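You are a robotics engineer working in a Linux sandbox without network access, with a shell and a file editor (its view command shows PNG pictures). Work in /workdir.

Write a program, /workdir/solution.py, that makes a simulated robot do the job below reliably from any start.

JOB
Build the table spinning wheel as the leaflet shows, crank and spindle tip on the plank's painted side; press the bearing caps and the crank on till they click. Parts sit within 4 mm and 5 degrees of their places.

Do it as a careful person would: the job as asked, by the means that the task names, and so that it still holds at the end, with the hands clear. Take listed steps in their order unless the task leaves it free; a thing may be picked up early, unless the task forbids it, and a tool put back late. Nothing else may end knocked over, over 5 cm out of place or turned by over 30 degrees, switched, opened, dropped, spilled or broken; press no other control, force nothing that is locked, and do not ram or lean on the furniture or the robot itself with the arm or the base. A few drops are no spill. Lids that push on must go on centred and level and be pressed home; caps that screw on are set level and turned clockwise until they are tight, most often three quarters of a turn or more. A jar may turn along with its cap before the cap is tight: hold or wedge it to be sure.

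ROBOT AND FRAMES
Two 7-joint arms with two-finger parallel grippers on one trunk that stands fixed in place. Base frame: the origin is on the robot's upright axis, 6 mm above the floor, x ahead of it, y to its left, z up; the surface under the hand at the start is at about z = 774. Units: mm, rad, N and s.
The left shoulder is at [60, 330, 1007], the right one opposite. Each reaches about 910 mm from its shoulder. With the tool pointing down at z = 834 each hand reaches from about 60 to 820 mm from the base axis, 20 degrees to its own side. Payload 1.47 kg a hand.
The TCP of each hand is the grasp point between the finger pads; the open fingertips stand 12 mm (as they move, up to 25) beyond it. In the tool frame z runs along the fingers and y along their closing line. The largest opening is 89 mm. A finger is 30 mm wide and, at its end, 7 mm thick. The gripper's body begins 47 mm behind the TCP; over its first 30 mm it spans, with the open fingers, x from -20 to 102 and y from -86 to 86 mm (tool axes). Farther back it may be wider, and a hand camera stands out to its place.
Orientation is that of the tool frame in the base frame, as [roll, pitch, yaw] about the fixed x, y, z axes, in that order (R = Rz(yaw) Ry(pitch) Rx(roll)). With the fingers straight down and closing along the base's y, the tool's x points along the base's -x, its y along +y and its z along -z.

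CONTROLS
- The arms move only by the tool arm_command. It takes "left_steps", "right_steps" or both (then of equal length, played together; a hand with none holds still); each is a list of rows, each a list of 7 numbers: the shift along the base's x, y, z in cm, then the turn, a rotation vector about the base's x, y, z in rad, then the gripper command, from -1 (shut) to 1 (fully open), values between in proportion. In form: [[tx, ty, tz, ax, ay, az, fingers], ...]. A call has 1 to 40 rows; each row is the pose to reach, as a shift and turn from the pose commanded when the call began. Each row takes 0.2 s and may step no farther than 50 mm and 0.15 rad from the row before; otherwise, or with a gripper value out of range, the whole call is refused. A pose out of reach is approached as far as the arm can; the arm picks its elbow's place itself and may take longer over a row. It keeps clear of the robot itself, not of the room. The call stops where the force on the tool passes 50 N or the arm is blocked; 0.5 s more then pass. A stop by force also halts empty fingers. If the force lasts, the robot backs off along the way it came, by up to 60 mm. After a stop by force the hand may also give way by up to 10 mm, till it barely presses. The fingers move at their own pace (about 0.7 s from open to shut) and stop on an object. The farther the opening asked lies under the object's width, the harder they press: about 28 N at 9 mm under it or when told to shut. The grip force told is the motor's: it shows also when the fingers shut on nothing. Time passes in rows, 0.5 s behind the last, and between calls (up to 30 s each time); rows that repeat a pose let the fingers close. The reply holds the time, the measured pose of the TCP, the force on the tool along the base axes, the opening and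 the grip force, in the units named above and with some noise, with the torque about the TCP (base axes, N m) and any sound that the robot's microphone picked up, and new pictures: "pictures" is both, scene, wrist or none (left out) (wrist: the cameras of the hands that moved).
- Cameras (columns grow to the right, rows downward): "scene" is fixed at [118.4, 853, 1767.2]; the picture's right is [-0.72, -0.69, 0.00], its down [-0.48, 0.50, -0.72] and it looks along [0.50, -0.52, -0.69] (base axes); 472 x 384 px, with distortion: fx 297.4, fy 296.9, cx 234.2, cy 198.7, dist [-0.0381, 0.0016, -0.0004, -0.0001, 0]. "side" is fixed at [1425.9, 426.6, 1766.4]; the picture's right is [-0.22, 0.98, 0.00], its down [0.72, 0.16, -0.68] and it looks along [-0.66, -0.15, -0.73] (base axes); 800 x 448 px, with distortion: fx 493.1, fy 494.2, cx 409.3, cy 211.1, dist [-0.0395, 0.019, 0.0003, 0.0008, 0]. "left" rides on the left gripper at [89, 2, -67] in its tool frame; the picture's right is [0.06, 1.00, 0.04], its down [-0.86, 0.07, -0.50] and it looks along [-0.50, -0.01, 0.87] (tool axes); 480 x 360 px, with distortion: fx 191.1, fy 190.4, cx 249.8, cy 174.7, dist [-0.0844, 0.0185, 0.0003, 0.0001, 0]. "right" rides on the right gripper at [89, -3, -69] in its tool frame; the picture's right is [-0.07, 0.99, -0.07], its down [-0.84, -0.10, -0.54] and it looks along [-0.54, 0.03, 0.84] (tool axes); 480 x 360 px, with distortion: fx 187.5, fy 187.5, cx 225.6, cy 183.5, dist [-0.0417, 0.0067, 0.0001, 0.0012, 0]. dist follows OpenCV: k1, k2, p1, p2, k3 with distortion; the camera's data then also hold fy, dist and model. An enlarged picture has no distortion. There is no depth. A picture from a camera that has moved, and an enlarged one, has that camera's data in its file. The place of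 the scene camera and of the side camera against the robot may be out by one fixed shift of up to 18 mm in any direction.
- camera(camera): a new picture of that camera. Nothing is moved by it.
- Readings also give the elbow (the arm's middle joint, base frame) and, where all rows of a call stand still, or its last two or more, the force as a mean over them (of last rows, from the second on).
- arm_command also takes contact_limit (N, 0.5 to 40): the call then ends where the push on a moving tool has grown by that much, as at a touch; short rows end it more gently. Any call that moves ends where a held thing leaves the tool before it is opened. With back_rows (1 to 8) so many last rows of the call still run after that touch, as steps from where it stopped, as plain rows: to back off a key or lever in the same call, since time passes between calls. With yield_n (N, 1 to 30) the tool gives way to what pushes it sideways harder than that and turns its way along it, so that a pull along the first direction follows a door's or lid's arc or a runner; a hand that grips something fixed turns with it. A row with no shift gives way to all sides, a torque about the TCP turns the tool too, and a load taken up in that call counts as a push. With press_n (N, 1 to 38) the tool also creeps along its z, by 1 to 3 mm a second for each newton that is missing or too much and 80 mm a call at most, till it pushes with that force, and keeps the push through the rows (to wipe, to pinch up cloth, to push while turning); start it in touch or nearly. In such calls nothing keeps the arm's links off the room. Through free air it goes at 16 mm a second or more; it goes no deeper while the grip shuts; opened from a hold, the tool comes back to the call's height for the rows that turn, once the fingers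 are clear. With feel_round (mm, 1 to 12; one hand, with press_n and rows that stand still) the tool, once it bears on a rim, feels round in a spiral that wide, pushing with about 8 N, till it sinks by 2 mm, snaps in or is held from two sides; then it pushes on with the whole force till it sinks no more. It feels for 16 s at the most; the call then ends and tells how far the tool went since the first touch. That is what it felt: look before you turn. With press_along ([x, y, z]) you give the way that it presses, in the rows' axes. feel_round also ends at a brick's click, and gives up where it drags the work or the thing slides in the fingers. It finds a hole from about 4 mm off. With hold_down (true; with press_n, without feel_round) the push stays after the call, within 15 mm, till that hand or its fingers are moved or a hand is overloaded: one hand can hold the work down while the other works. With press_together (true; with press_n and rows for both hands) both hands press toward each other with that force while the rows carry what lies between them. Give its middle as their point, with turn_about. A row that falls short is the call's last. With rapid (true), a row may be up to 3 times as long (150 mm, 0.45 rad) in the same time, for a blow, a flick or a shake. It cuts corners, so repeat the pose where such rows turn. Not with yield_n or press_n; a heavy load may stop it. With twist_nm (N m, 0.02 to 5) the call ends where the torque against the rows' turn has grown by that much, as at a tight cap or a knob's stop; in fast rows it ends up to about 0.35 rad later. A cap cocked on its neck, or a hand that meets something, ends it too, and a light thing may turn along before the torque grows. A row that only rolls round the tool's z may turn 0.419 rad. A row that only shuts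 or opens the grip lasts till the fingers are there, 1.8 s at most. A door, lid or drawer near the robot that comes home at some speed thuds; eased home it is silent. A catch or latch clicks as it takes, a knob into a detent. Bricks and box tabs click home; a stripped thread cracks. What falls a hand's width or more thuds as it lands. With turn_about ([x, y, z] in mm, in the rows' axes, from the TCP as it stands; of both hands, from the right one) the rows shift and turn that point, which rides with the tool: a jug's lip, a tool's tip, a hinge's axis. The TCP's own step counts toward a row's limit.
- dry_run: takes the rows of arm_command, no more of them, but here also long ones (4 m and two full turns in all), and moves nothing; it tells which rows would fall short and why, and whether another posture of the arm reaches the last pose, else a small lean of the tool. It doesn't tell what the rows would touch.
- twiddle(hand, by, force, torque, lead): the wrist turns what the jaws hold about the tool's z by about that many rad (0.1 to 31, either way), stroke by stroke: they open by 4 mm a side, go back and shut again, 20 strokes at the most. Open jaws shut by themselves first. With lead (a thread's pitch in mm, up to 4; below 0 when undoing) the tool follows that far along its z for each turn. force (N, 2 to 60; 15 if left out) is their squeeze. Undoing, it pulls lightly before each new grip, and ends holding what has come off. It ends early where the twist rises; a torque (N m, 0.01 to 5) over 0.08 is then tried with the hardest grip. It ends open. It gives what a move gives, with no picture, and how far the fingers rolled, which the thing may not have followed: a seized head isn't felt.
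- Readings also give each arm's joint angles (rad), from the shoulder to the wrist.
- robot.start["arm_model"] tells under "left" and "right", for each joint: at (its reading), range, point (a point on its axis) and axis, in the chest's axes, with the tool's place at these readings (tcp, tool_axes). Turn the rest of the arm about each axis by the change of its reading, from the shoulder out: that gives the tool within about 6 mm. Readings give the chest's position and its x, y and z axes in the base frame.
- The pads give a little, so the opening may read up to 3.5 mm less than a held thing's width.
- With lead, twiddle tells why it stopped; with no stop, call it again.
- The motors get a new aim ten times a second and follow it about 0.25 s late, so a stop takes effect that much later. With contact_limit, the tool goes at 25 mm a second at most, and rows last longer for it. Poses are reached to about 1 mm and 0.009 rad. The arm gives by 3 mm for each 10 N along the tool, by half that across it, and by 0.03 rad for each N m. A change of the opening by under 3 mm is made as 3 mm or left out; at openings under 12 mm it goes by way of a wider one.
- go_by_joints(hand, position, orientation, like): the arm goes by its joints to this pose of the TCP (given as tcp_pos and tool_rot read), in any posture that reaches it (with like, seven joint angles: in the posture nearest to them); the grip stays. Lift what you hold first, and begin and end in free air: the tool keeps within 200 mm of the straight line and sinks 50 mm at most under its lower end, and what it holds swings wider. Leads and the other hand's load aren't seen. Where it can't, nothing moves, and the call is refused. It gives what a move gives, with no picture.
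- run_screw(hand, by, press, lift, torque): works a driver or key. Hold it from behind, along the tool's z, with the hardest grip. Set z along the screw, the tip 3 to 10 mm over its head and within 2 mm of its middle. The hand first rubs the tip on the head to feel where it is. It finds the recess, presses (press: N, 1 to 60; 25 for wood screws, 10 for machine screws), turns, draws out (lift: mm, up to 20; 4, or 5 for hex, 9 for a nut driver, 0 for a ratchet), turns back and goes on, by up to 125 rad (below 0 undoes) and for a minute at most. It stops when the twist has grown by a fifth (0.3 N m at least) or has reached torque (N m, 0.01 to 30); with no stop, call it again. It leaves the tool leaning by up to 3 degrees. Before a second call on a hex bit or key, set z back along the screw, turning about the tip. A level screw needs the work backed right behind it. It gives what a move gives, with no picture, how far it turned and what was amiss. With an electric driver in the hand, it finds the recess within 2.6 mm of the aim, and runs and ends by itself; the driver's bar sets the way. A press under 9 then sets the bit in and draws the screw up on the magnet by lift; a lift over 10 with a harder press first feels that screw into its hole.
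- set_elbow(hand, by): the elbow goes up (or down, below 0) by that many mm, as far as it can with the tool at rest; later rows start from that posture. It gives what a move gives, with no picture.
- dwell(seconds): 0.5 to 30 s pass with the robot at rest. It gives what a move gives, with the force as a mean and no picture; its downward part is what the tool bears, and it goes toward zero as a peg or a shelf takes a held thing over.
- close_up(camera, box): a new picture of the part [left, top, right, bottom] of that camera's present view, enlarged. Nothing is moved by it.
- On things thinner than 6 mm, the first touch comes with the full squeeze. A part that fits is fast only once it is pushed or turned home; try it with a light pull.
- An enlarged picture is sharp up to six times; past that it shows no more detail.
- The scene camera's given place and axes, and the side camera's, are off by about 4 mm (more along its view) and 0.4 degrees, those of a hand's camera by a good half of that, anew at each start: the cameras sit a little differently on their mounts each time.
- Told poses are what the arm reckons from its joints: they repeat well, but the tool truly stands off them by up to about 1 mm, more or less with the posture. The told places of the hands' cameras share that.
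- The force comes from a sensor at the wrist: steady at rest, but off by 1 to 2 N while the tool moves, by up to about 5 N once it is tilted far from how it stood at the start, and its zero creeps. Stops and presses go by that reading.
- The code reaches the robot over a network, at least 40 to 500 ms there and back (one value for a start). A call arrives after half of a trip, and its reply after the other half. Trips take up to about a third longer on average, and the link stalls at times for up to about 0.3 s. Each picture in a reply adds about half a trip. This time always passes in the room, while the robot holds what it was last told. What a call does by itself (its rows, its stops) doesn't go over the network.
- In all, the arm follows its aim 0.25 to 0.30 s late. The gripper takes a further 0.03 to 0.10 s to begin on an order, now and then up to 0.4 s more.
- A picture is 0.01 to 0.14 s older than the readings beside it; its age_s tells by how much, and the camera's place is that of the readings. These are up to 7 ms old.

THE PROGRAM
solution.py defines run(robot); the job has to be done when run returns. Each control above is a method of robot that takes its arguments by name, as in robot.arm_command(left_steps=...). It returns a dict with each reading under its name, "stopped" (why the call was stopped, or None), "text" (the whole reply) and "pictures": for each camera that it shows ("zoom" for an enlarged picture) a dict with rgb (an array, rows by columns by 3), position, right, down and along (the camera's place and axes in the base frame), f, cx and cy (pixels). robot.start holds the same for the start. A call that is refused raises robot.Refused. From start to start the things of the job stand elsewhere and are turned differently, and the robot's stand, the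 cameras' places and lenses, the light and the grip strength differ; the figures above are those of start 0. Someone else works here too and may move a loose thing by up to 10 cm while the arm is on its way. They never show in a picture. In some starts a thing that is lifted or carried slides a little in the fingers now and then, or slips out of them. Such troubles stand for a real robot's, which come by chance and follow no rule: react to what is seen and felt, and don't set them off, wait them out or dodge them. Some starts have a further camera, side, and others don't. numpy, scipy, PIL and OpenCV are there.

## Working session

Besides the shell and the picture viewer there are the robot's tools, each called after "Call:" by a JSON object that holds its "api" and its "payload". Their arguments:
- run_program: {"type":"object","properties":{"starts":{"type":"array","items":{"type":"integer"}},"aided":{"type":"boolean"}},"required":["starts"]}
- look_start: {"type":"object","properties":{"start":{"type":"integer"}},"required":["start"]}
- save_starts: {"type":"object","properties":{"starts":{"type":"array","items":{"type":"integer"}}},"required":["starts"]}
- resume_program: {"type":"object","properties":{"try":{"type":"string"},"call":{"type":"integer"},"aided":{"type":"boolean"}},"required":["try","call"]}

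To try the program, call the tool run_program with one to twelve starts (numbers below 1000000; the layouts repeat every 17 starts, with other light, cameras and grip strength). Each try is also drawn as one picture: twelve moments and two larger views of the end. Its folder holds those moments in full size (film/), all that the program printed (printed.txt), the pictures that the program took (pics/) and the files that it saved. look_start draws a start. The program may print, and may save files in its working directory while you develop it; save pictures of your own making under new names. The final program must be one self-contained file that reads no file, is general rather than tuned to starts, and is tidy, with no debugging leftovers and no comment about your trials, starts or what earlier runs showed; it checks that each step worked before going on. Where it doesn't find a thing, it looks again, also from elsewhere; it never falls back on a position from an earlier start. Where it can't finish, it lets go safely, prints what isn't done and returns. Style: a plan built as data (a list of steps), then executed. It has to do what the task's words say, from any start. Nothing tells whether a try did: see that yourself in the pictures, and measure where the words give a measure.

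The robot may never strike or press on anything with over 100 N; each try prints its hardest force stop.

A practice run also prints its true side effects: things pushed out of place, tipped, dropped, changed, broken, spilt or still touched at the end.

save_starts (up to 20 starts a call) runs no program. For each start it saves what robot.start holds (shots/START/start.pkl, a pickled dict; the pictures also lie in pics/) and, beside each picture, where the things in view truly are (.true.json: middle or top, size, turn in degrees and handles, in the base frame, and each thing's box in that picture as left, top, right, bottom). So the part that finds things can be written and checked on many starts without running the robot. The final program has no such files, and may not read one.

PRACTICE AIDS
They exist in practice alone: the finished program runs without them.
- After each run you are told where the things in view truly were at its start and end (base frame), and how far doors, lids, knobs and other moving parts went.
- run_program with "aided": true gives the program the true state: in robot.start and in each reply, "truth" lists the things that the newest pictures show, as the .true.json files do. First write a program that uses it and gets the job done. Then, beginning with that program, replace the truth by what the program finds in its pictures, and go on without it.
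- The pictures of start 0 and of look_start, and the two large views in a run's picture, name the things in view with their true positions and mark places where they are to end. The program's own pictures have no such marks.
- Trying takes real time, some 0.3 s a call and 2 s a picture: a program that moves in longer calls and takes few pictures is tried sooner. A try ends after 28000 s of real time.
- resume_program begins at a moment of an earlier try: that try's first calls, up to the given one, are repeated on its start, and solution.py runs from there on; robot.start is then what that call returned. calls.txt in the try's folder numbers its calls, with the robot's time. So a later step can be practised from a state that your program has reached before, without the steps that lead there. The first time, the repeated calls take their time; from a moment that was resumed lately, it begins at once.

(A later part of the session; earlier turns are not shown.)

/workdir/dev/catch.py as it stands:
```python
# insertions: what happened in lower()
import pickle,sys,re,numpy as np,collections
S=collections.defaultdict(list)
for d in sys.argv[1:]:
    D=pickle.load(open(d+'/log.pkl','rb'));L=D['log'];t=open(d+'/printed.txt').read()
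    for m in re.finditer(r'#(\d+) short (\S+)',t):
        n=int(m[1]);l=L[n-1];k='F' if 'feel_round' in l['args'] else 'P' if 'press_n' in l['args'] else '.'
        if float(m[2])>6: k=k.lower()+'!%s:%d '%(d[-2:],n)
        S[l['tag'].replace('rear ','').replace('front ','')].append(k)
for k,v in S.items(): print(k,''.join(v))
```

```bash
cd /workdir; ls runs | tail -30; cat dev/t.sh dev/final.sh
```

```text
022_start43
022_start46
023_start34
023_start35
023_start36
023_start37
023_start39
023_start41
024_start34
025_start41
026_start45
026_start47
026_start48
026_start49
026_start50
026_start53
026_start54
026_start55
026_start56
026_start58
026_start60
026_start69
027_start61
027_start62
027_start63
027_start64
027_start65
027_start66
027_start71
027_start72
#!/bin/sh
# troubles only, repeats folded
for d in "$@"; do echo "--- $d"; python3 - $d <<'P'
import sys,re
n='';out=[];seen={}
for l in open(f'/workdir/runs/{sys.argv[1]}/printed.txt'):
    m=re.search(r'#(\d+)',l)
    if m: n=m[1]
    if re.search(r'Trouble|Not done|built|FIND|SLIDE|STRAIGHTEN|CHAOS|refused|heard: [^st]|handover|Error|blocked|passed|WRONG|LEANS|leant|unwind',l):
        t=' '.join(re.sub(r'#\d+','',l).split()).replace('Trouble: ','T:')[:110];k=re.sub(r'\[.*','',t)
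        seen[k]=seen.get(k,0)+1
        if seen[k]<=2: out.append(n+' '+t)
print(' | '.join(out),{k:v for k,v in seen.items() if v>2} or '')
P
done
#!/bin/sh
# offsets seen in the last review (only those over 2 mm or 2.5 deg)
for d in "$@"; do python3 - $d <<'P'
import sys,re,numpy as np
t=open(f'/workdir/runs/{sys.argv[1]}/printed.txt').read();o=[]
for m in re.finditer(r'off ([a-z ]+) \[(.*?)\] \[(.*?)\]',t[t.rfind('review'):]):
    d,r=(np.array(m[k].split(),float) for k in(2,3));r[abs(r)>8]=0
    if np.linalg.norm(d)>2 or np.linalg.norm(r)>2.5: o.append('%s %s %s'%(m[1],' '.join(m[2].split()),'r '+' '.join(m[3].split()) if np.linalg.norm(r)>2.5 else ''))
print(sys.argv[1],t.strip().split('\n')[-1][:40],'|',' | '.join(o))
P
done
```

```bash
cd /workdir; wc -l src/*.py; sh dev/t.sh $(cd runs; ls -d 027*) | cut -c1-170 | head -150
```

```text
   111 src/a_geometry.py
   284 src/b_shapes.py
    87 src/c_parts.py
   195 src/d_vision.py
    73 src/e_gripper.py
   239 src/f_arm.py
   147 src/g_finding.py
   159 src/h_bench.py
   334 src/i_planner.py
    90 src/j_mover.py
   287 src/k_scout.py
   200 src/l_handler.py
   344 src/m_builder.py
  2550 total
--- 027_start61
 unwind right [ 0.3 0.4 -1.3 1.4 0.4 1.7 -0.3] | 117 CHAOS drop wheel [ 532.8 241.2 1096.5] | 118 T:the wheel left the fingers | 137 FIND wheel [ 534.9 229.8 1013.7] | 18
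--- 027_start62
59 FIND short post None | 59 unwind left [-1.4 0.2 1. 1.4 -0.2 1.6 0.1] | 141 CHAOS drop wheel [ 485.9 -43.5 1123.4] | 143 T:the wheel left the fingers | 163 FIND wheel [
--- 027_start63
69 CHAOS drop rear tall post [ 702.4 -125.5 1016.2] | 69 T:the tall post left the fingers | 82 FIND tall post [ 703.7 -125.4 961.5] | 177 CHAOS drop rear cap [ 753.9 -150
--- 027_start64
 unwind left [ 0.2 0.3 -1. 1.4 0.2 1.6 -0.2] | 44 unwind right [ 0.2 0.3 -1. 1.4 0.2 1.6 -0.2] | 58 T:the tall post has moved | 194 CHAOS drop front cap [560.1 458.3 912.
--- 027_start65
110 CHAOS drop wheel [ 695.4 416.5 1093.1] | 110 T:the wheel left the fingers | 130 FIND wheel [ 700.7 420.9 1008.6] | 146 handover lean [41, 15] open 59 | 267 handover l
--- 027_start66
72 CHAOS drop rear tall post [ 590.7 7.4 1010.9] | 73 T:the tall post left the fingers | 85 FIND tall post [591.8 7. 957.1] | 101 handover lean [48, 0] open 25 | 128 unwi
--- 027_start71
66 CHAOS drop rear tall post [ 634.5 192.6 1014.2] | 67 T:the tall post left the fingers | 78 FIND tall post [634.6 192.8 959.6] | 123 CHAOS drop front tall post [ 646.3 
--- 027_start72
106 CHAOS drop wheel [ 728.1 221.5 1083.1] | 107 T:the wheel left the fingers | 126 FIND wheel [ 721.9 226.1 1000.9] | 130 unwind left [ 0.2 0.3 -1.1 1.4 0.3 1.6 -0.2] | 
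```

```bash
cd /workdir; sh dev/t.sh 027_start62 027_start64 027_start65 027_start66
```

```text
--- 027_start62
59 FIND short post None | 59 unwind left [-1.4 0.2 1. 1.4 -0.2 1.6 0.1] | 141 CHAOS drop wheel [ 485.9 -43.5 1123.4] | 143 T:the wheel left the fingers | 163 FIND wheel [ 494.9 -46. 1039.3] | 218 T:no wheel was found | 237 FIND wheel [ 494.9 -46. 1039.3] | 278 unwind left [ 0.2 0.3 -1. 1.4 0.2 1.6 -0.2] | 297 T:no wheel was found | 531 unwind right [ 0.2 0.3 -1. 1.4 0.2 1.6 -0.2] | 695 CHAOS gave up wheel | 695 Not done: wheel, rear cap, front cap, crank, rear short post, front short post, spindle, distaff, wool cone, b {'unwind left ': 4, 'FIND wheel ': 7, 'T:no wheel was found': 6}
--- 027_start64
 unwind left [ 0.2 0.3 -1. 1.4 0.2 1.6 -0.2] | 44 unwind right [ 0.2 0.3 -1. 1.4 0.2 1.6 -0.2] | 58 T:the tall post has moved | 194 CHAOS drop front cap [560.1 458.3 912. ] | 194 T:the bearing cap left the fingers | 214 FIND bearing cap [554.3 453. 898.2] | 282 CHAOS drop crank [ 476.5 -520.9 1037.5] | 283 T:the crank left the fingers | 308 FIND crank [ 482.4 -533.5 1020.7] | 374 unwind left [ 1.5 -0.7 -1.5 1.3 -0.7 1.8 0.4] | 384 T:no crank was found | 403 FIND crank [ 482.4 -533.5 1020.7] | 424 unwind right [ 1.5 -0.4 -1.8 1.4 -0.4 1.7 0.2] | 481 T:no crank was found | 962 CHAOS gave up crank | 984 CHAOS drop rear short post [516. -41. 957.1] | 985 T:the short post left the fingers | 1004 FIND short post [519. -39.8 925.9] | 1054 CHAOS drop front short post [552.4 14.3 956.1] | 1055 T:the short post left the fingers | 1079 FIND short post [552.2 14.8 926. ] | 1130 CHAOS drop spindle [593.9 52.9 923.5] | 1131 T:the spindle left the fingers | 1163 FIND spindle [598.1 32.8 908.7] | 1233 T:the spindle is not where it was | 1260 FIND spindle [611.9 43.2 795.9] | 1455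 The spinning wheel is built. {'unwind left ': 9, 'unwind right ': 5, 'FIND crank ': 7, 'T:no crank was found': 6}
--- 027_start65
110 CHAOS drop wheel [ 695.4 416.5 1093.1] | 110 T:the wheel left the fingers | 130 FIND wheel [ 700.7 420.9 1008.6] | 146 handover lean [41, 15] open 59 | 267 handover lean [45, 0] open 32 | 269 CHAOS drop crank [ 522. -235.2 962.4] | 269 T:the crank left the fingers | 290 FIND crank [ 503.5 -219. 944.7] | 323 unwind left [-1.6 0.4 1.3 1.4 -0.4 1.7 0.2] | 343 T:no hand can press on the crank | 361 T:no hand can press on the crank | 375 off rear cap [ 0.4 1.7 -1.2] [-0.9 0.1 3.7] LEANS | 375 STRAIGHTEN rear cap | 461 unwind right [ 0.2 0.2 -1. 1.4 0.2 1.6 -0.2] | 653 CHAOS gave up crank | 666 CHAOS drop rear short post [492.5 -83.5 959.7] | 667 T:the short post left the fingers | 682 FIND short post [493.1 -87.9 931. ] | 717 T:no hand can take the short post | 741 FIND short post [632.7 -74.1 799.9] | 763 CHAOS drop front short post [591.5 -70.3 966. ] | 764 T:the short post left the fingers | 800 T:no hand can take the short post | 886 unwind right [-1.6 0.4 1.3 1.4 -0.3 1.6 0.2] | 940 CHAOS drop bobbin [ 541.3 48.7 1071. ] | 942 T:the bobbin left the fingers | 960 FIND bobbin [ 541.7 48.8 1047.8] | 1003 T:no bobbin was found | 1023 FIND bobbin [ 541.7 48.8 1047.8] | 1039 unwind left [ 0.3 0.3 -1.1 1.4 0.3 1.6 -0.2] | 1067 T:no bobbin was found | 1381 CHAOS gave up bobbin | 1381 The spinning wheel is built. {'handover lean ': 5, 'unwind left ': 4, 'T:no hand can press on the crank': 21, 'unwind right ': 5, 'FIND short post ': 4, 'FIND bobbin ': 7, 'T:no bobbin was found': 6}
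--- 027_start66
72 CHAOS drop rear tall post [ 590.7 7.4 1010.9] | 73 T:the tall post left the fingers | 85 FIND tall post [591.8 7. 957.1] | 101 handover lean [48, 0] open 25 | 128 unwind left [-2.8 -0.5 1.8 1.4 0.4 1.7 -0.4] | 188 CHAOS drop rear cap [660.6 -86.7 928.4] | 189 T:the bearing cap left the fingers | 214 FIND bearing cap [655.3 -92.3 915.9] | 276 T:no hand can take the bearing cap | 305 FIND bearing cap [688.2 -54.2 800. ] | 319 T:the bearing cap cannot be freed | 338 T:the bearing cap cannot be freed | 409 CHAOS gave up front cap | 425 CHAOS drop crank [663.2 500.5 921.9] | 425 T:the crank left the fingers | 446 FIND crank [680. 493.7 910.8] | 489 unwind left [ 0.2 0.3 -1.1 1.4 0.2 1.6 -0.2] | 528 CHAOS drop rear short post [454.4 220.8 959.4] | 529 T:the short post left the fingers | 540 SLIDE [ 6.7 -8.7 0. 0. -0. 0.5] | 544 FIND short post [454.2 220.8 929.4] | 601 CHAOS drop front short post [551.2 311.1 959. ] | 602 T:the short post left the fingers | 621 FIND short post [551.4 311.7 929.2] | 701 T:the wool cone is not where it was | 723 FIND wool cone [560.7 479.6 836.3] | 879 off front short post [ 0.1 0. -1.1] [-0. 0.2 4.2] LEANS | 879 STRAIGHTEN front short post | 902 The spinning wheel is built. {'unwind left ': 3, 'T:the bearing cap cannot be freed': 5}
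```

```bash
cd /workdir; sh dev/final.sh $(cd runs; ls -d 027*); export OMP_NUM_THREADS=1 OPENBLAS_NUM_THREADS=1; python3 dev/catch.py runs/027* | cut -c1-260 | head -40; grep -c 'heard: snap' runs/027*/printed.txt
```

```text
027_start61 The spinning wheel is built. | crank 0.3 1.3 -1.5  | distaff -0.8 -2.1 -1.9  | wool cone -0.1 -1.9 -2.3 
027_start62 Not done: wheel, rear cap, front cap, cr | 
027_start63 The spinning wheel is built. | rear cap -0.1 0.8 -2.1 
027_start64 The spinning wheel is built. | rear cap -0.4 0.2 -0.3 r -1.4 -2. 1.
027_start65 The spinning wheel is built. | rear tall post 0.3 -0.7 2.2  | rear cap 0.6 -1.3 -1.7  | front cap -0.4 -0. -3.6  | wool cone -0.4 -0.6 -2.1 
027_start66 The spinning wheel is built. | 
027_start71 The spinning wheel is built. | wool cone 0.1 -1.2 -1.7 
027_start72 The spinning wheel is built. | spindle -2.2 -0.1 -0.8 
tall post ................
wheel ........
cap ...............
crank .......
short post ..PP...P.FPP.P
spindle .......
distaff ..F.P..
wool cone ......P.
bobbin ...P..
runs/027_start61/printed.txt:3
runs/027_start62/printed.txt:0
runs/027_start63/printed.txt:3
runs/027_start64/printed.txt:2
runs/027_start65/printed.txt:2
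runs/027_start66/printed.txt:2
runs/027_start71/printed.txt:3
runs/027_start72/printed.txt:3
```

```bash
cd /workdir; cat dev/chaos.py; cat dev/r.sh; sh dev/r.sh 027_start65 255 365 | cut -c1-200 | head -90
```

```text
# ---- dev: drop parts on purpose in aided runs
DROPS=set();_rng=[None];_follow=Arm.follow
def _chaos(s,path,*a,**k):
    if s.load and TAG[0] in DROPS and len(path)>8:
        DROPS.remove(TAG[0]);_follow(s,path[:int(_rng[0].integers(2,len(path)))],*a,**k)
        print('  #%d CHAOS drop'%len(LOG),TAG[0],s.pose[:3,3]);s.grip(s.opening+30);s.grip(0)
    return _follow(s,path,*a,**k)
Arm.follow=_chaos
_build=Builder.build
def _chaos_build(s):
    if 'truth' not in s.robot.start: return _build(s)
    _rng[0]=np.random.default_rng(int(abs(s.arms[0].mount.sum())*1e5))
    DROPS.update(_rng[0].choice([x.name for x in PLAN],5,replace=False,p=np.array([1,1,.5,2,2,3,2,2,3,2,3,3])/24.5))
    while True:
        _build(s)
        if not s.open_steps(): return
        bad=s.open_steps()[0];print('CHAOS gave up',bad.name);gone={bad.name}
        if PLAN.index(bad)<3 or any(a.load for a in s.arms): return
        for x in list(PLAN):
            if x.name in gone or gone&set(x.on): gone.add(x.name);PLAN.remove(x)
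Builder.build=_chaos_build
#!/bin/sh
# r.sh run from to : printed lines between two call numbers
awk -v a=$2 -v b=$3 '{if(match($0,/#[0-9]+/))n=substr($0,RSTART+1,RLENGTH-1)+0; if(n>=a&&n<=b&&$0!~/^ *$/)print}' /workdir/runs/$1/printed.txt | sed 's/stopped in row/row/; s/ hand): F changed by as much as was asked/) touch/; s/  */ /g' | grep -vE "^ off .*[0-9]{3}\\.[0-9].*\\] \\[" | cut -c1-200
== #255 t=580 crank
 #259 see wheel 0.56 d[-0.9 0.1 -0.4] r[ 0. -0.1 -0.2] err [-1.1 -0.9 -0. ]
 pick right lean [0, 45] open 23
 #262 see crank 0.60 d[0.6 0.9 0. ] r[ 0. -0. -0.5] err [-0. 0.5 0.6]
 #267 see HELD crank 0.58 d[-0.7 0.1 -0.4] r[-0.4 -0.5 0.4] err [ 0. -0.2 0.8]
 handover lean [45, 0] open 32
 #269 CHAOS drop crank [ 522. -235.2 962.4]
Trouble: the crank left the fingers
== #271 review
 #276 slab [-0.7 0.1 -0. ]
 #279 slab [ 0.6 -0.1 -0. ]
 #282 slab [ 0.4 -0.8 -0. ]
 #286 see tall post 0.46 d[0.2 0.2 0.1] r[-0.2 0.3 -1.2] err [-0.2 -0.7 1.8]
 #286 see tall post 0.49 d[-0.2 -0.3 -0. ] r[ 0.4 -0.1 0. ] err [-0.9 -1.4 0.9]
 #286 see wheel 0.61 d[ 0.1 -0.1 0.3] r[-0. 0. 0.2] err [-1. -1. 0.3]
 #286 see bearing cap 0.56 d[ 0.2 0.5 -0.7] r[-0.3 -0.2 -0.5] err [-0.2 -0.6 0.9]
 #286 see bearing cap 0.57 d[-0.3 -0.1 -0.9] r[ 0.4 -0.1 0.4] err [-0.8 -1. 0.7]
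 #290 see crank 0.11 d[-2.6 0.5 -0.3] r[ 6.1 -0. 3. ] err [213.9 290.2 102.6]
 #290 FIND crank [ 503.5 -219. 944.7]
 #295 best [ 397.3 -196.8 797.8] [-0.1 1. 0. ] 0.59 err [ 0.3 -0.8 0.8]
 #299 best [ 397.7 -196.2 797.6] [-0.1 1. -0. ] 0.62 err [ 0.7 -0.2 0.6]
== #299 t=721 crank
 #304 see wheel 0.54 d[-0.2 -0.2 -0.4] r[ 0. -0. -0.2] err [-1.2 -1.2 -0.1]
 pick left lean [5, 45] open 23
 #306 see crank 0.55 d[-1.8 -0.3 0. ] r[0. 0. 0.4] err [-1.2 -0.5 1.5]
 #313 see HELD crank 0.41 d[ 0.5 -0. 0.2] r[-0.4 0.1 0.1] err [-1.5 -0.7 1.4]
 handover lean [45, 15] open 32
 #316 see HELD crank 0.49 d[-0.1 -0. 0.4] r[-0.6 0.9 0.2] err [-0.1 0.4 0.7]
 #319 see crank 0.53 d[-0.3 -1. -0.7] r[-0.5 -0.4 -0.5] err [-0.3 -0.6 -0. ]
 #323 see HELD crank 0.62 d[-0.5 0. -0.5] r[-0. 1. 0.1] err [-0.3 -0.8 0.1]
 unwind left [-1.6 0.4 1.3 1.4 -0.4 1.7 0.2]
 #334 see HELD crank 0.72 d[-0.1 -0.1 -0.6] r[ 0.2 0.5 -0.1] err [-0.8 -0.7 1.3]
 #335 see wheel 0.65 d[ 1.2 -0. -0. ] r[-0. 0. 0.] err [-0. -1.2 -0.1]
 #339 row 9 (right) touch [1.5, 0.4, -1.3]
 #339 short -1.2 w 21.6
 #343 see crank 0.66 d[ 0.4 0.9 -0.1] r[ 1.1 -0.9 0.2] err [ 0.2 -0.7 1.7]
 off crank [0.8 0.3 0.5] [-1.6 -0.5 0.1] 
== #343 t=834 crank
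Trouble: no hand can press on the crank
== #343 review
 #351 slab [-0.7 -0.2 -0. ]
 #354 slab [ 0.4 -0.1 -0. ]
 #357 slab [ 0.3 -0.4 -0. ]
 #361 see tall post 0.33 d[-1. -0.5 -0. ] r[ 0.6 -0.8 1.3] err [-0.2 -0.7 1.8]
 #361 see tall post 0.17 d[ 1.1 -0.9 0.1] r[-0.7 -1.2 -0.3] err [-0.2 -0.7 1.8]
 #361 see tall post 0.42 d[-1. -0.4 -0.1] r[ 0.6 -0.8 1. ] err [-1.2 -1.2 1.7]
 #361 see tall post 0.42 d[-0. 0.2 -0. ] r[0. 0.4 0.1] err [-1.9 -1.2 0.9]
 #361 see wheel 0.60 d[-2.7 -0.7 0.3] r[-0.1 0.2 0.2] err [-0.8 -0.9 0.2]
 #361 see bearing cap 0.45 d[-1.5 -0.6 -0.1] r[ 0.5 -0.3 2.3] err [-0.7 -0.2 0.8]
 #361 see bearing cap 0.47 d[ 0.4 0.3 -0.3] r[ 0.2 -0.1 0.9] err [-1.4 -0.7 0.4]
 #361 see crank 0.55 d[-1.4 0.7 -0.3] r[-0.1 1.5 -0.5] err [-1.2 -0. 1.4]
== #361 t=883 crank
Trouble: no hand can press on the crank
== #361 review
 #365 slab [-0.4 0.1 -0. ]
```

```bash
cd /workdir; cat src/m_builder.py
```

```text
# ---------------------------------------------------------------------------- building

STEPS = {step.name: step for step in PLAN}
TRIES = 24
TOLERANCE, TILT_TOLERANCE = 4.0, np.radians(5)
SOCKET_REACH = 12  # a foot that is sunk this near to a socket stands in it
TRUE, MENDABLE = 0.75, 2.5  # between these shares of the tolerance a fitted part is set right where it is
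CLICK_SHARE = 0.2  # of its depth a part may stand out till it is pressed home


class Builder(Handler):
    """Carries out the steps of the plan."""

    def __init__(self, robot):
        super().__init__(robot)
        self.fitted, self.clicked, self.leaning = {}, set(), set()
        self.tries, self.straightened = Counter(), Counter()
        self.placer, self.plank_drawn = None, False

    def drawn_place(self, step):
        return self.bench.plank.pose @ scaled(step.seat, self.bench.scale)

    def footed_place(self, step, part):
        """The part's place as drawn, reckoned from the feet that it stands on, since these cover the sockets."""
        drawn = self.drawn_place(step)
        if not step.on:
            shift = (part.pose - drawn)[:3, 3] * [1, 1, 0]
            return shifted(drawn, shift * (norm(shift) < SOCKET_REACH))
        shifts = [(self.footed_place(STEPS[name], self.fitted[name]) - self.drawn_place(STEPS[name]))[:3, 3]
                  for name in step.on if name in self.fitted]
        return shifted(drawn, np.mean(shifts or [0 * Z], axis=0))

    def place(self, step):
        """Where the step's part belongs, going by how the parts that bear it really stand."""
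        drawn = self.drawn_place(step)
        bearers = [(self.fitted[name], self.drawn_place(STEPS[name])) for name in step.on if name in self.fitted]
        if len(bearers) == len(step.on) == 1:
            return bearers[0][0].pose @ inv(bearers[0][1]) @ drawn
        tops = [apply(part.pose - frame, Z * part.shape.corners[:, 2].max()) for part, frame in bearers]
        return shifted(drawn, np.mean(tops, axis=0) * [1, 1, 0]) if tops else drawn

    def way(self, step):
        return self.place(step)[:3, :3] @ step.seat[:3, :3].T @ step.way

    def entry(self, step):
        return -self.way(step) * (step.depth * self.bench.scale + HOVER)

    def loose(self, kind):
        return [part for part in self.bench.parts if part.kind is kind and part not in self.fitted.values()]

    def stand_off(self, step):
        return CLICK_SHARE * step.depth if step.press_at and step.name not in self.clicked else 0

    def is_at(self, step, part, place, share):
        """Whether the part is within that share of the tolerance of the place; it cannot truly sit too deep."""
        frame = part.kind.alike(part.pose, place)
        off = apply(frame - place, part.shape.middle) @ self.bench.plank.pose[:3, :3]
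        off -= np.clip(off @ step.way, -self.stand_off(step), DEPTH_NOISE * abs(step.way[2])) * np.array(step.way)
        return norm(off) < share * TOLERANCE and norm(rotvec(frame @ inv(place))) < share * TILT_TOLERANCE

    def sits_right(self, step, part, share=1.0):
        return self.is_at(step, part, self.place(step) if step.on else self.footed_place(step, part), share)

    def stands_true(self, step):
        part = self.fitted[step.name]
        return self.is_at(step, part, self.footed_place(step, part), TRUE)

    def note_fitted(self, step, part):
        part.pose = part.kind.alike(part.pose, self.drawn_place(step))
        self.fitted[step.name] = part

    def plan(self, step):
        """A loose part for the step, how to carry it, and whether that ends at its place."""
        if not self.loose(step.kind):
            raise Trouble(f"no {step.kind.name} was found")
        target, way, troubles = self.place(step), self.way(step), []
        parts = sorted(self.loose(step.kind), key=lambda part: norm(part.middle - target[:3, 3]))
        arms = sorted(self.arms, key=lambda arm: arm.shoulder @ way)
        for part, placers in itertools.product(parts, [arms[:1], arms[1:]] if step.back_at else [arms]):
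            try:
                carry, arrives = plan_carry(Obstacles(self.bench, part), self.arms, part, target, self.entry(step), placers)
                last = carry.legs[-1]
                if arrives and step.back_at:
                    self.plan_backing(step, last.arm, last.end @ last.hold)
                return part, carry, arrives
            except Trouble as trouble:
                troubles.append(trouble)
        raise troubles[0]

    def plan_press(self, step, arms, obstacles):
        """The arm and the pose of its tool for pressing the step's part home."""
        spot = apply(self.fitted[step.name].pose, Z * step.press_at * self.bench.scale)
        for choice in plan_pushes(obstacles, arms, spot, self.way(step)).choices():
            return choice
        raise Trouble(f"no hand can press on the {step.name}")

    def plan_backing(self, step, arm, tool):
        """The pose in which the other hand backs the step's bearer and leaves room for the arm at that pose."""
        backer, way, bearer = self.other(arm), self.way(step), STEPS[step.on[0]]
        spot, drawn = (apply(frame, Z * step.back_at * self.bench.scale)
                       for frame in (self.fitted[bearer.name].pose, self.drawn_place(bearer)))
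        station = plan_pushes(Obstacles(self.bench), [backer], spot + way * (way @ (drawn - spot)), -way)
        apart = cKDTree(arm.spine(tool)).query(backer.spine(station.tools()))[0].min(-1)
        station.costs += np.where(apart > 125, np.maximum(190 - apart, 0) / 40, np.inf)
        hand = gripper_points(60)
        for _, backing in station.choices():
            obstacles = Obstacles(self.bench, further=backer.cloud(backing, gripper_points(0)))
            above = obstacles.lifted(arm, tool, 16, hand)
            if (not obstacles.rise(arm.links(tool), LINK_RADIUS) and np.isfinite(arm.strain(above, 1))
                    and passing_gap([tool, above], 60, backer.cloud(backing, gripper_points(0))) > 12):
                return backing
        raise Trouble(f"the {backer.name} hand cannot back the {bearer.name}")

    def make_room(self, step, arm, tool):
        """Takes the other hand out of the way, or behind the part that the arm will push on."""
        if step.back_at:
            backing = self.plan_backing(step, arm, tool)
            self.park_both()
            self.reach_for(self.other(arm), backing, -self.way(step))
        else:
            self.park(self.other(arm))

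    def draw_plank_nearer(self):
        arm, tool, shift = plan_drag(Obstacles(self.bench), self.arms)
        arm.asked_opening, self.plank_drawn = PEG_OPENING, True
        self.travel(arm, tool)
        arm.grip(0)
        arm.nudge(shift, pace=3)
        arm.grip(PEG_OPENING)
        self.bench.slide(self.bench.plank, shifted(self.bench.plank.pose, shift))
        self.review()

    def fetch(self, step):
        """Gets a part for the step into a grip that can put it in, or to a spot from where that can be done."""
        for part in self.loose(step.kind):
            if self.sits_right(step, part):
                return self.note_fitted(step, part)
        if step.press_at:
            self.look_closely(self.fitted[step.on[0]])
        try:
            part, (_, legs), arrives = self.plan(step)
        except Trouble as trouble:
            if isinstance(trouble, OutOfReach) and not self.plank_drawn:
                return self.draw_plank_nearer()
            self.tries[step] += 3
            if isinstance(trouble, Hemmed) and step.kind in self.last_seen:
                self.shove(self.loose(step.kind)[0])
            for part in self.loose(step.kind):
                self.lose(part)
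            raise
        half_in = norm((part.pose - self.place(step))[:3, 3]) < 15
        self.pick(part, legs[0], -self.way(step) if half_in else Z)
        if len(legs) == 2:
            self.hand_over(*legs)
        last = legs[-1]
        if arrives:
            last.arm.load.aim = last.end @ last.hold
        else:
            self.set_down(last.arm, last.end)

    def aim(self, step, arm):
        """The turn about its own z with which the load can be put in as it is held, or None."""
        load, place = arm.load, self.place(step)
        frames = spun(place, step.kind.turns)
        if load.aim is not None:
            off = norm(carried(frames @ inv(load.offset) - load.aim, np.eye(3) * -30), axis=-1).max(-1)
            if off.min() < 6:
                return inv(place) @ frames[off.argmin()]
        for _, load.aim in held_station(Obstacles(self.bench), arm, frames, self.entry(step)).choices():
            return inv(place) @ load.aim @ load.offset
        return None

    def insert(self, step, arm):
        """Puts the load in its place, or sets it aside if its grip does not serve."""
        load = arm.load
        load.tries += 1
        if load.part.kind is not step.kind or load.tries > 4 or self.aim(step, arm) is None:
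            self.put_away(arm)
            raise Trouble(f"the {load.part.kind.name} has to be taken anew")
        aim = load.aim
        self.make_room(step, arm, aim)
        self.offer(arm, shifted(aim, self.entry(step)))
        if not step.on:
            self.update_plank(arm, self.place(step)[:3, 3])
        seen = [self.update(arm, self.fitted[name], BEARING) for name in step.on]
        if seen and not any(seen) and load.tries == 1:
            raise Trouble(f"the {step.on[0]} is not seen in its place")
        turn = self.aim(step, arm)
        if turn is None or norm(motion(aim, load.aim)[3:]) > 0.25:
            raise Trouble(f"the {step.name} has slid in the fingers")
        target, way = self.place(step) @ turn, self.way(step)
        arm.way_back = [shifted(target, self.entry(step)) @ inv(load.offset)]
        enough = HOME + self.stand_off(step)
        shortfall, offset = self.lower(arm, target, way, step.depth * self.bench.scale, enough), load.offset
        if not -HOME < shortfall < enough and self.update_load(arm):
            shortfall += (arm.pose @ (offset - load.offset))[:3, 3] @ way
        if not -HOME - 1 < shortfall < enough + 1:
            raise Trouble(f"the {step.name} does not go in")
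        self.release(arm)
        part, self.placer = load.part, arm
        part.pose = shifted(part.pose, way * shortfall)
        if not (self.update(arm, part, SEATED) and self.sits_right(step, part)):
            self.check(step, part)
        self.note_fitted(step, part)

    def check(self, step, part):
        """Makes sure by a close look that the part sits in the step's place."""
        if not self.look_closely(part):
            self.lose(part)
            raise Trouble(f"the {step.name} is gone from its place")
        if not self.sits_right(step, part, share=MENDABLE if self.done(step) else 1):
            raise Trouble(f"the {step.name} sits askew")

    def press_home(self, step):
        way, backer = self.way(step), self.other(self.placer) if step.back_at else None
        if backer and not backer.parked:
            arm, tool = self.plan_press(step, [self.placer], self.obstacles(self.placer))
        else:
            arm, tool = self.plan_press(step, [self.placer] if backer else self.arms, Obstacles(self.bench))
            self.make_room(step, arm, tool)
        self.reach_for(arm, shifted(tool, -way * 3), way)
        self.press(arm, way, backer)
        self.withdraw(arm)
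        arm.grip(FULL_OPENING)
        if backer:
            self.park_both()
        if not arm.heard_click:
            raise Trouble(f"the {step.name} did not click")

    def straighten(self, step):
        """Takes hold of a fitted part that leans or has shifted, and sets it right."""
        self.leaning.remove(step.name)
        self.straightened[step.name] += 1
        part = self.fitted[step.name]
        for name in set(step.on) & set(self.fitted):
            self.look_closely(self.fitted[name])
        if not self.look_closely(part) or self.stands_true(step):
            return
        place = part.kind.alike(self.footed_place(step, part), part.pose)
        leg = plan_hold(Obstacles(self.bench, part), self.arms, part)
        self.take_hold(part, leg)
        by = motion(leg.arm.pose, shifted(place, Z * (part.pose - place)[2, 3]) @ inv(leg.arm.load.offset))
        leg.arm.nudge(by[:3], by[3:], pace=1, contact_limit=TOUCH)
        leg.arm.nudge(Z * min((place - part.pose)[2, 3], -0.5), pace=1.5, contact_limit=TOUCH)
        self.release(leg.arm)

    def advance(self, step):
        """Brings the step one move nearer to being done."""
        holders = [arm for arm in self.arms if arm.load]
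        for arm in self.arms:
            arm.heard_click = False
        try:
            if holders:
                self.insert(step, holders[0])
            elif step.name in self.leaning:
                self.straighten(step)
            elif step.name in self.fitted:
                self.press_home(step)
            else:
                self.fetch(step)
        finally:
            if any(arm.heard_click for arm in self.arms):
                self.clicked.add(step.name)

    def free_hands(self):
        """Takes note of what has been dropped, and takes the hands out from among the things."""
        for arm in (self.latest, self.other(self.latest)):
            if arm.dropped:
                arm.load.part.pose = arm.pose @ arm.load.offset
                self.lose(arm.load.part)
                arm.load = None
        if not any(arm.parked for arm in self.arms):
            self.park_both()
        for arm in self.arms:
            self.withdraw(arm)
            arm.grip(0 if arm.load else FULL_OPENING)

    def review(self):
        """Looks over the bench, unless a load blocks the view; a step whose part has left its place counts as open."""
        self.free_hands()
        loads = [arm.load for arm in self.arms if arm.load]
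        if loads:
            return self.relocate(self.bench.plank) if loads[0].tries == 2 else None
        for support in self.bench.supports:
            self.relocate(support)
        for end in (-1, 1):
            group = {step: self.fitted[step.name] for step in PLAN if step.name in self.fitted and step.seat[0, 3] * end > 0}
            if not group:
                continue
            sights = self.two_sights(np.vstack([part.corners for part in group.values()]), 320)
            for step, part in group.items():
                fine = self.match_seated(part, sights) and self.sits_right(step, part)
                if not (fine or step.name in self.clicked or self.attempt(self.check, step, part)):
                    del self.fitted[step.name]
        self.leaning = {step.name for step in PLAN
                        if self.done(step) and self.straightened[step.name] < 2 and not self.stands_true(step)}
        for step in PLAN:
            if step.name not in self.fitted and set(step.on) <= set(self.fitted) and step.on and self.missing()[step.kind]:
                part = Thing(step.kind.shape(self.bench.scale), self.place(step), step.kind)
                if self.match(part, self.close_sights(part), LYING):
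                    self.bench.add(part)
        self.find_missing()

    def let_go(self):
        self.free_hands()
        for arm in self.arms:
            if arm.load:
                self.put_away(arm)
        self.park_both()

    def attempt(self, action, *arguments, times=1):
        """Whether the action went through without trouble, in so many tries."""
        for _ in range(times):
            try:
                action(*arguments)
                return True
            except (Trouble, self.robot.Refused, ValueError, LookupError) as trouble:
                print(f"Trouble: {trouble}")
        return False

    def done(self, step):
        return step.name in self.fitted and (not step.press_at or step.name in self.clicked)

    def open_steps(self):
        return [step for step in PLAN if step.name in self.leaning or not self.done(step)]

    def build(self):
        """Works on the first open step; after a trouble and at the end it looks over everything."""
        while self.open_steps():
            step = self.open_steps()[0]
            self.tries[step] += 1
            if self.tries[step] > TRIES:
                return
            if not (self.attempt(self.advance, step) and self.open_steps()):
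                self.attempt(self.review, times=3)


def run(robot):
    builder = Builder(robot)
    if builder.attempt(builder.survey, times=3):
        builder.build()
    builder.attempt(builder.let_go, times=3)
    left = [step.name for step in builder.open_steps()]
    print(f"Not done: {', '.join(left)}" if left else "The spinning wheel is built.")
```

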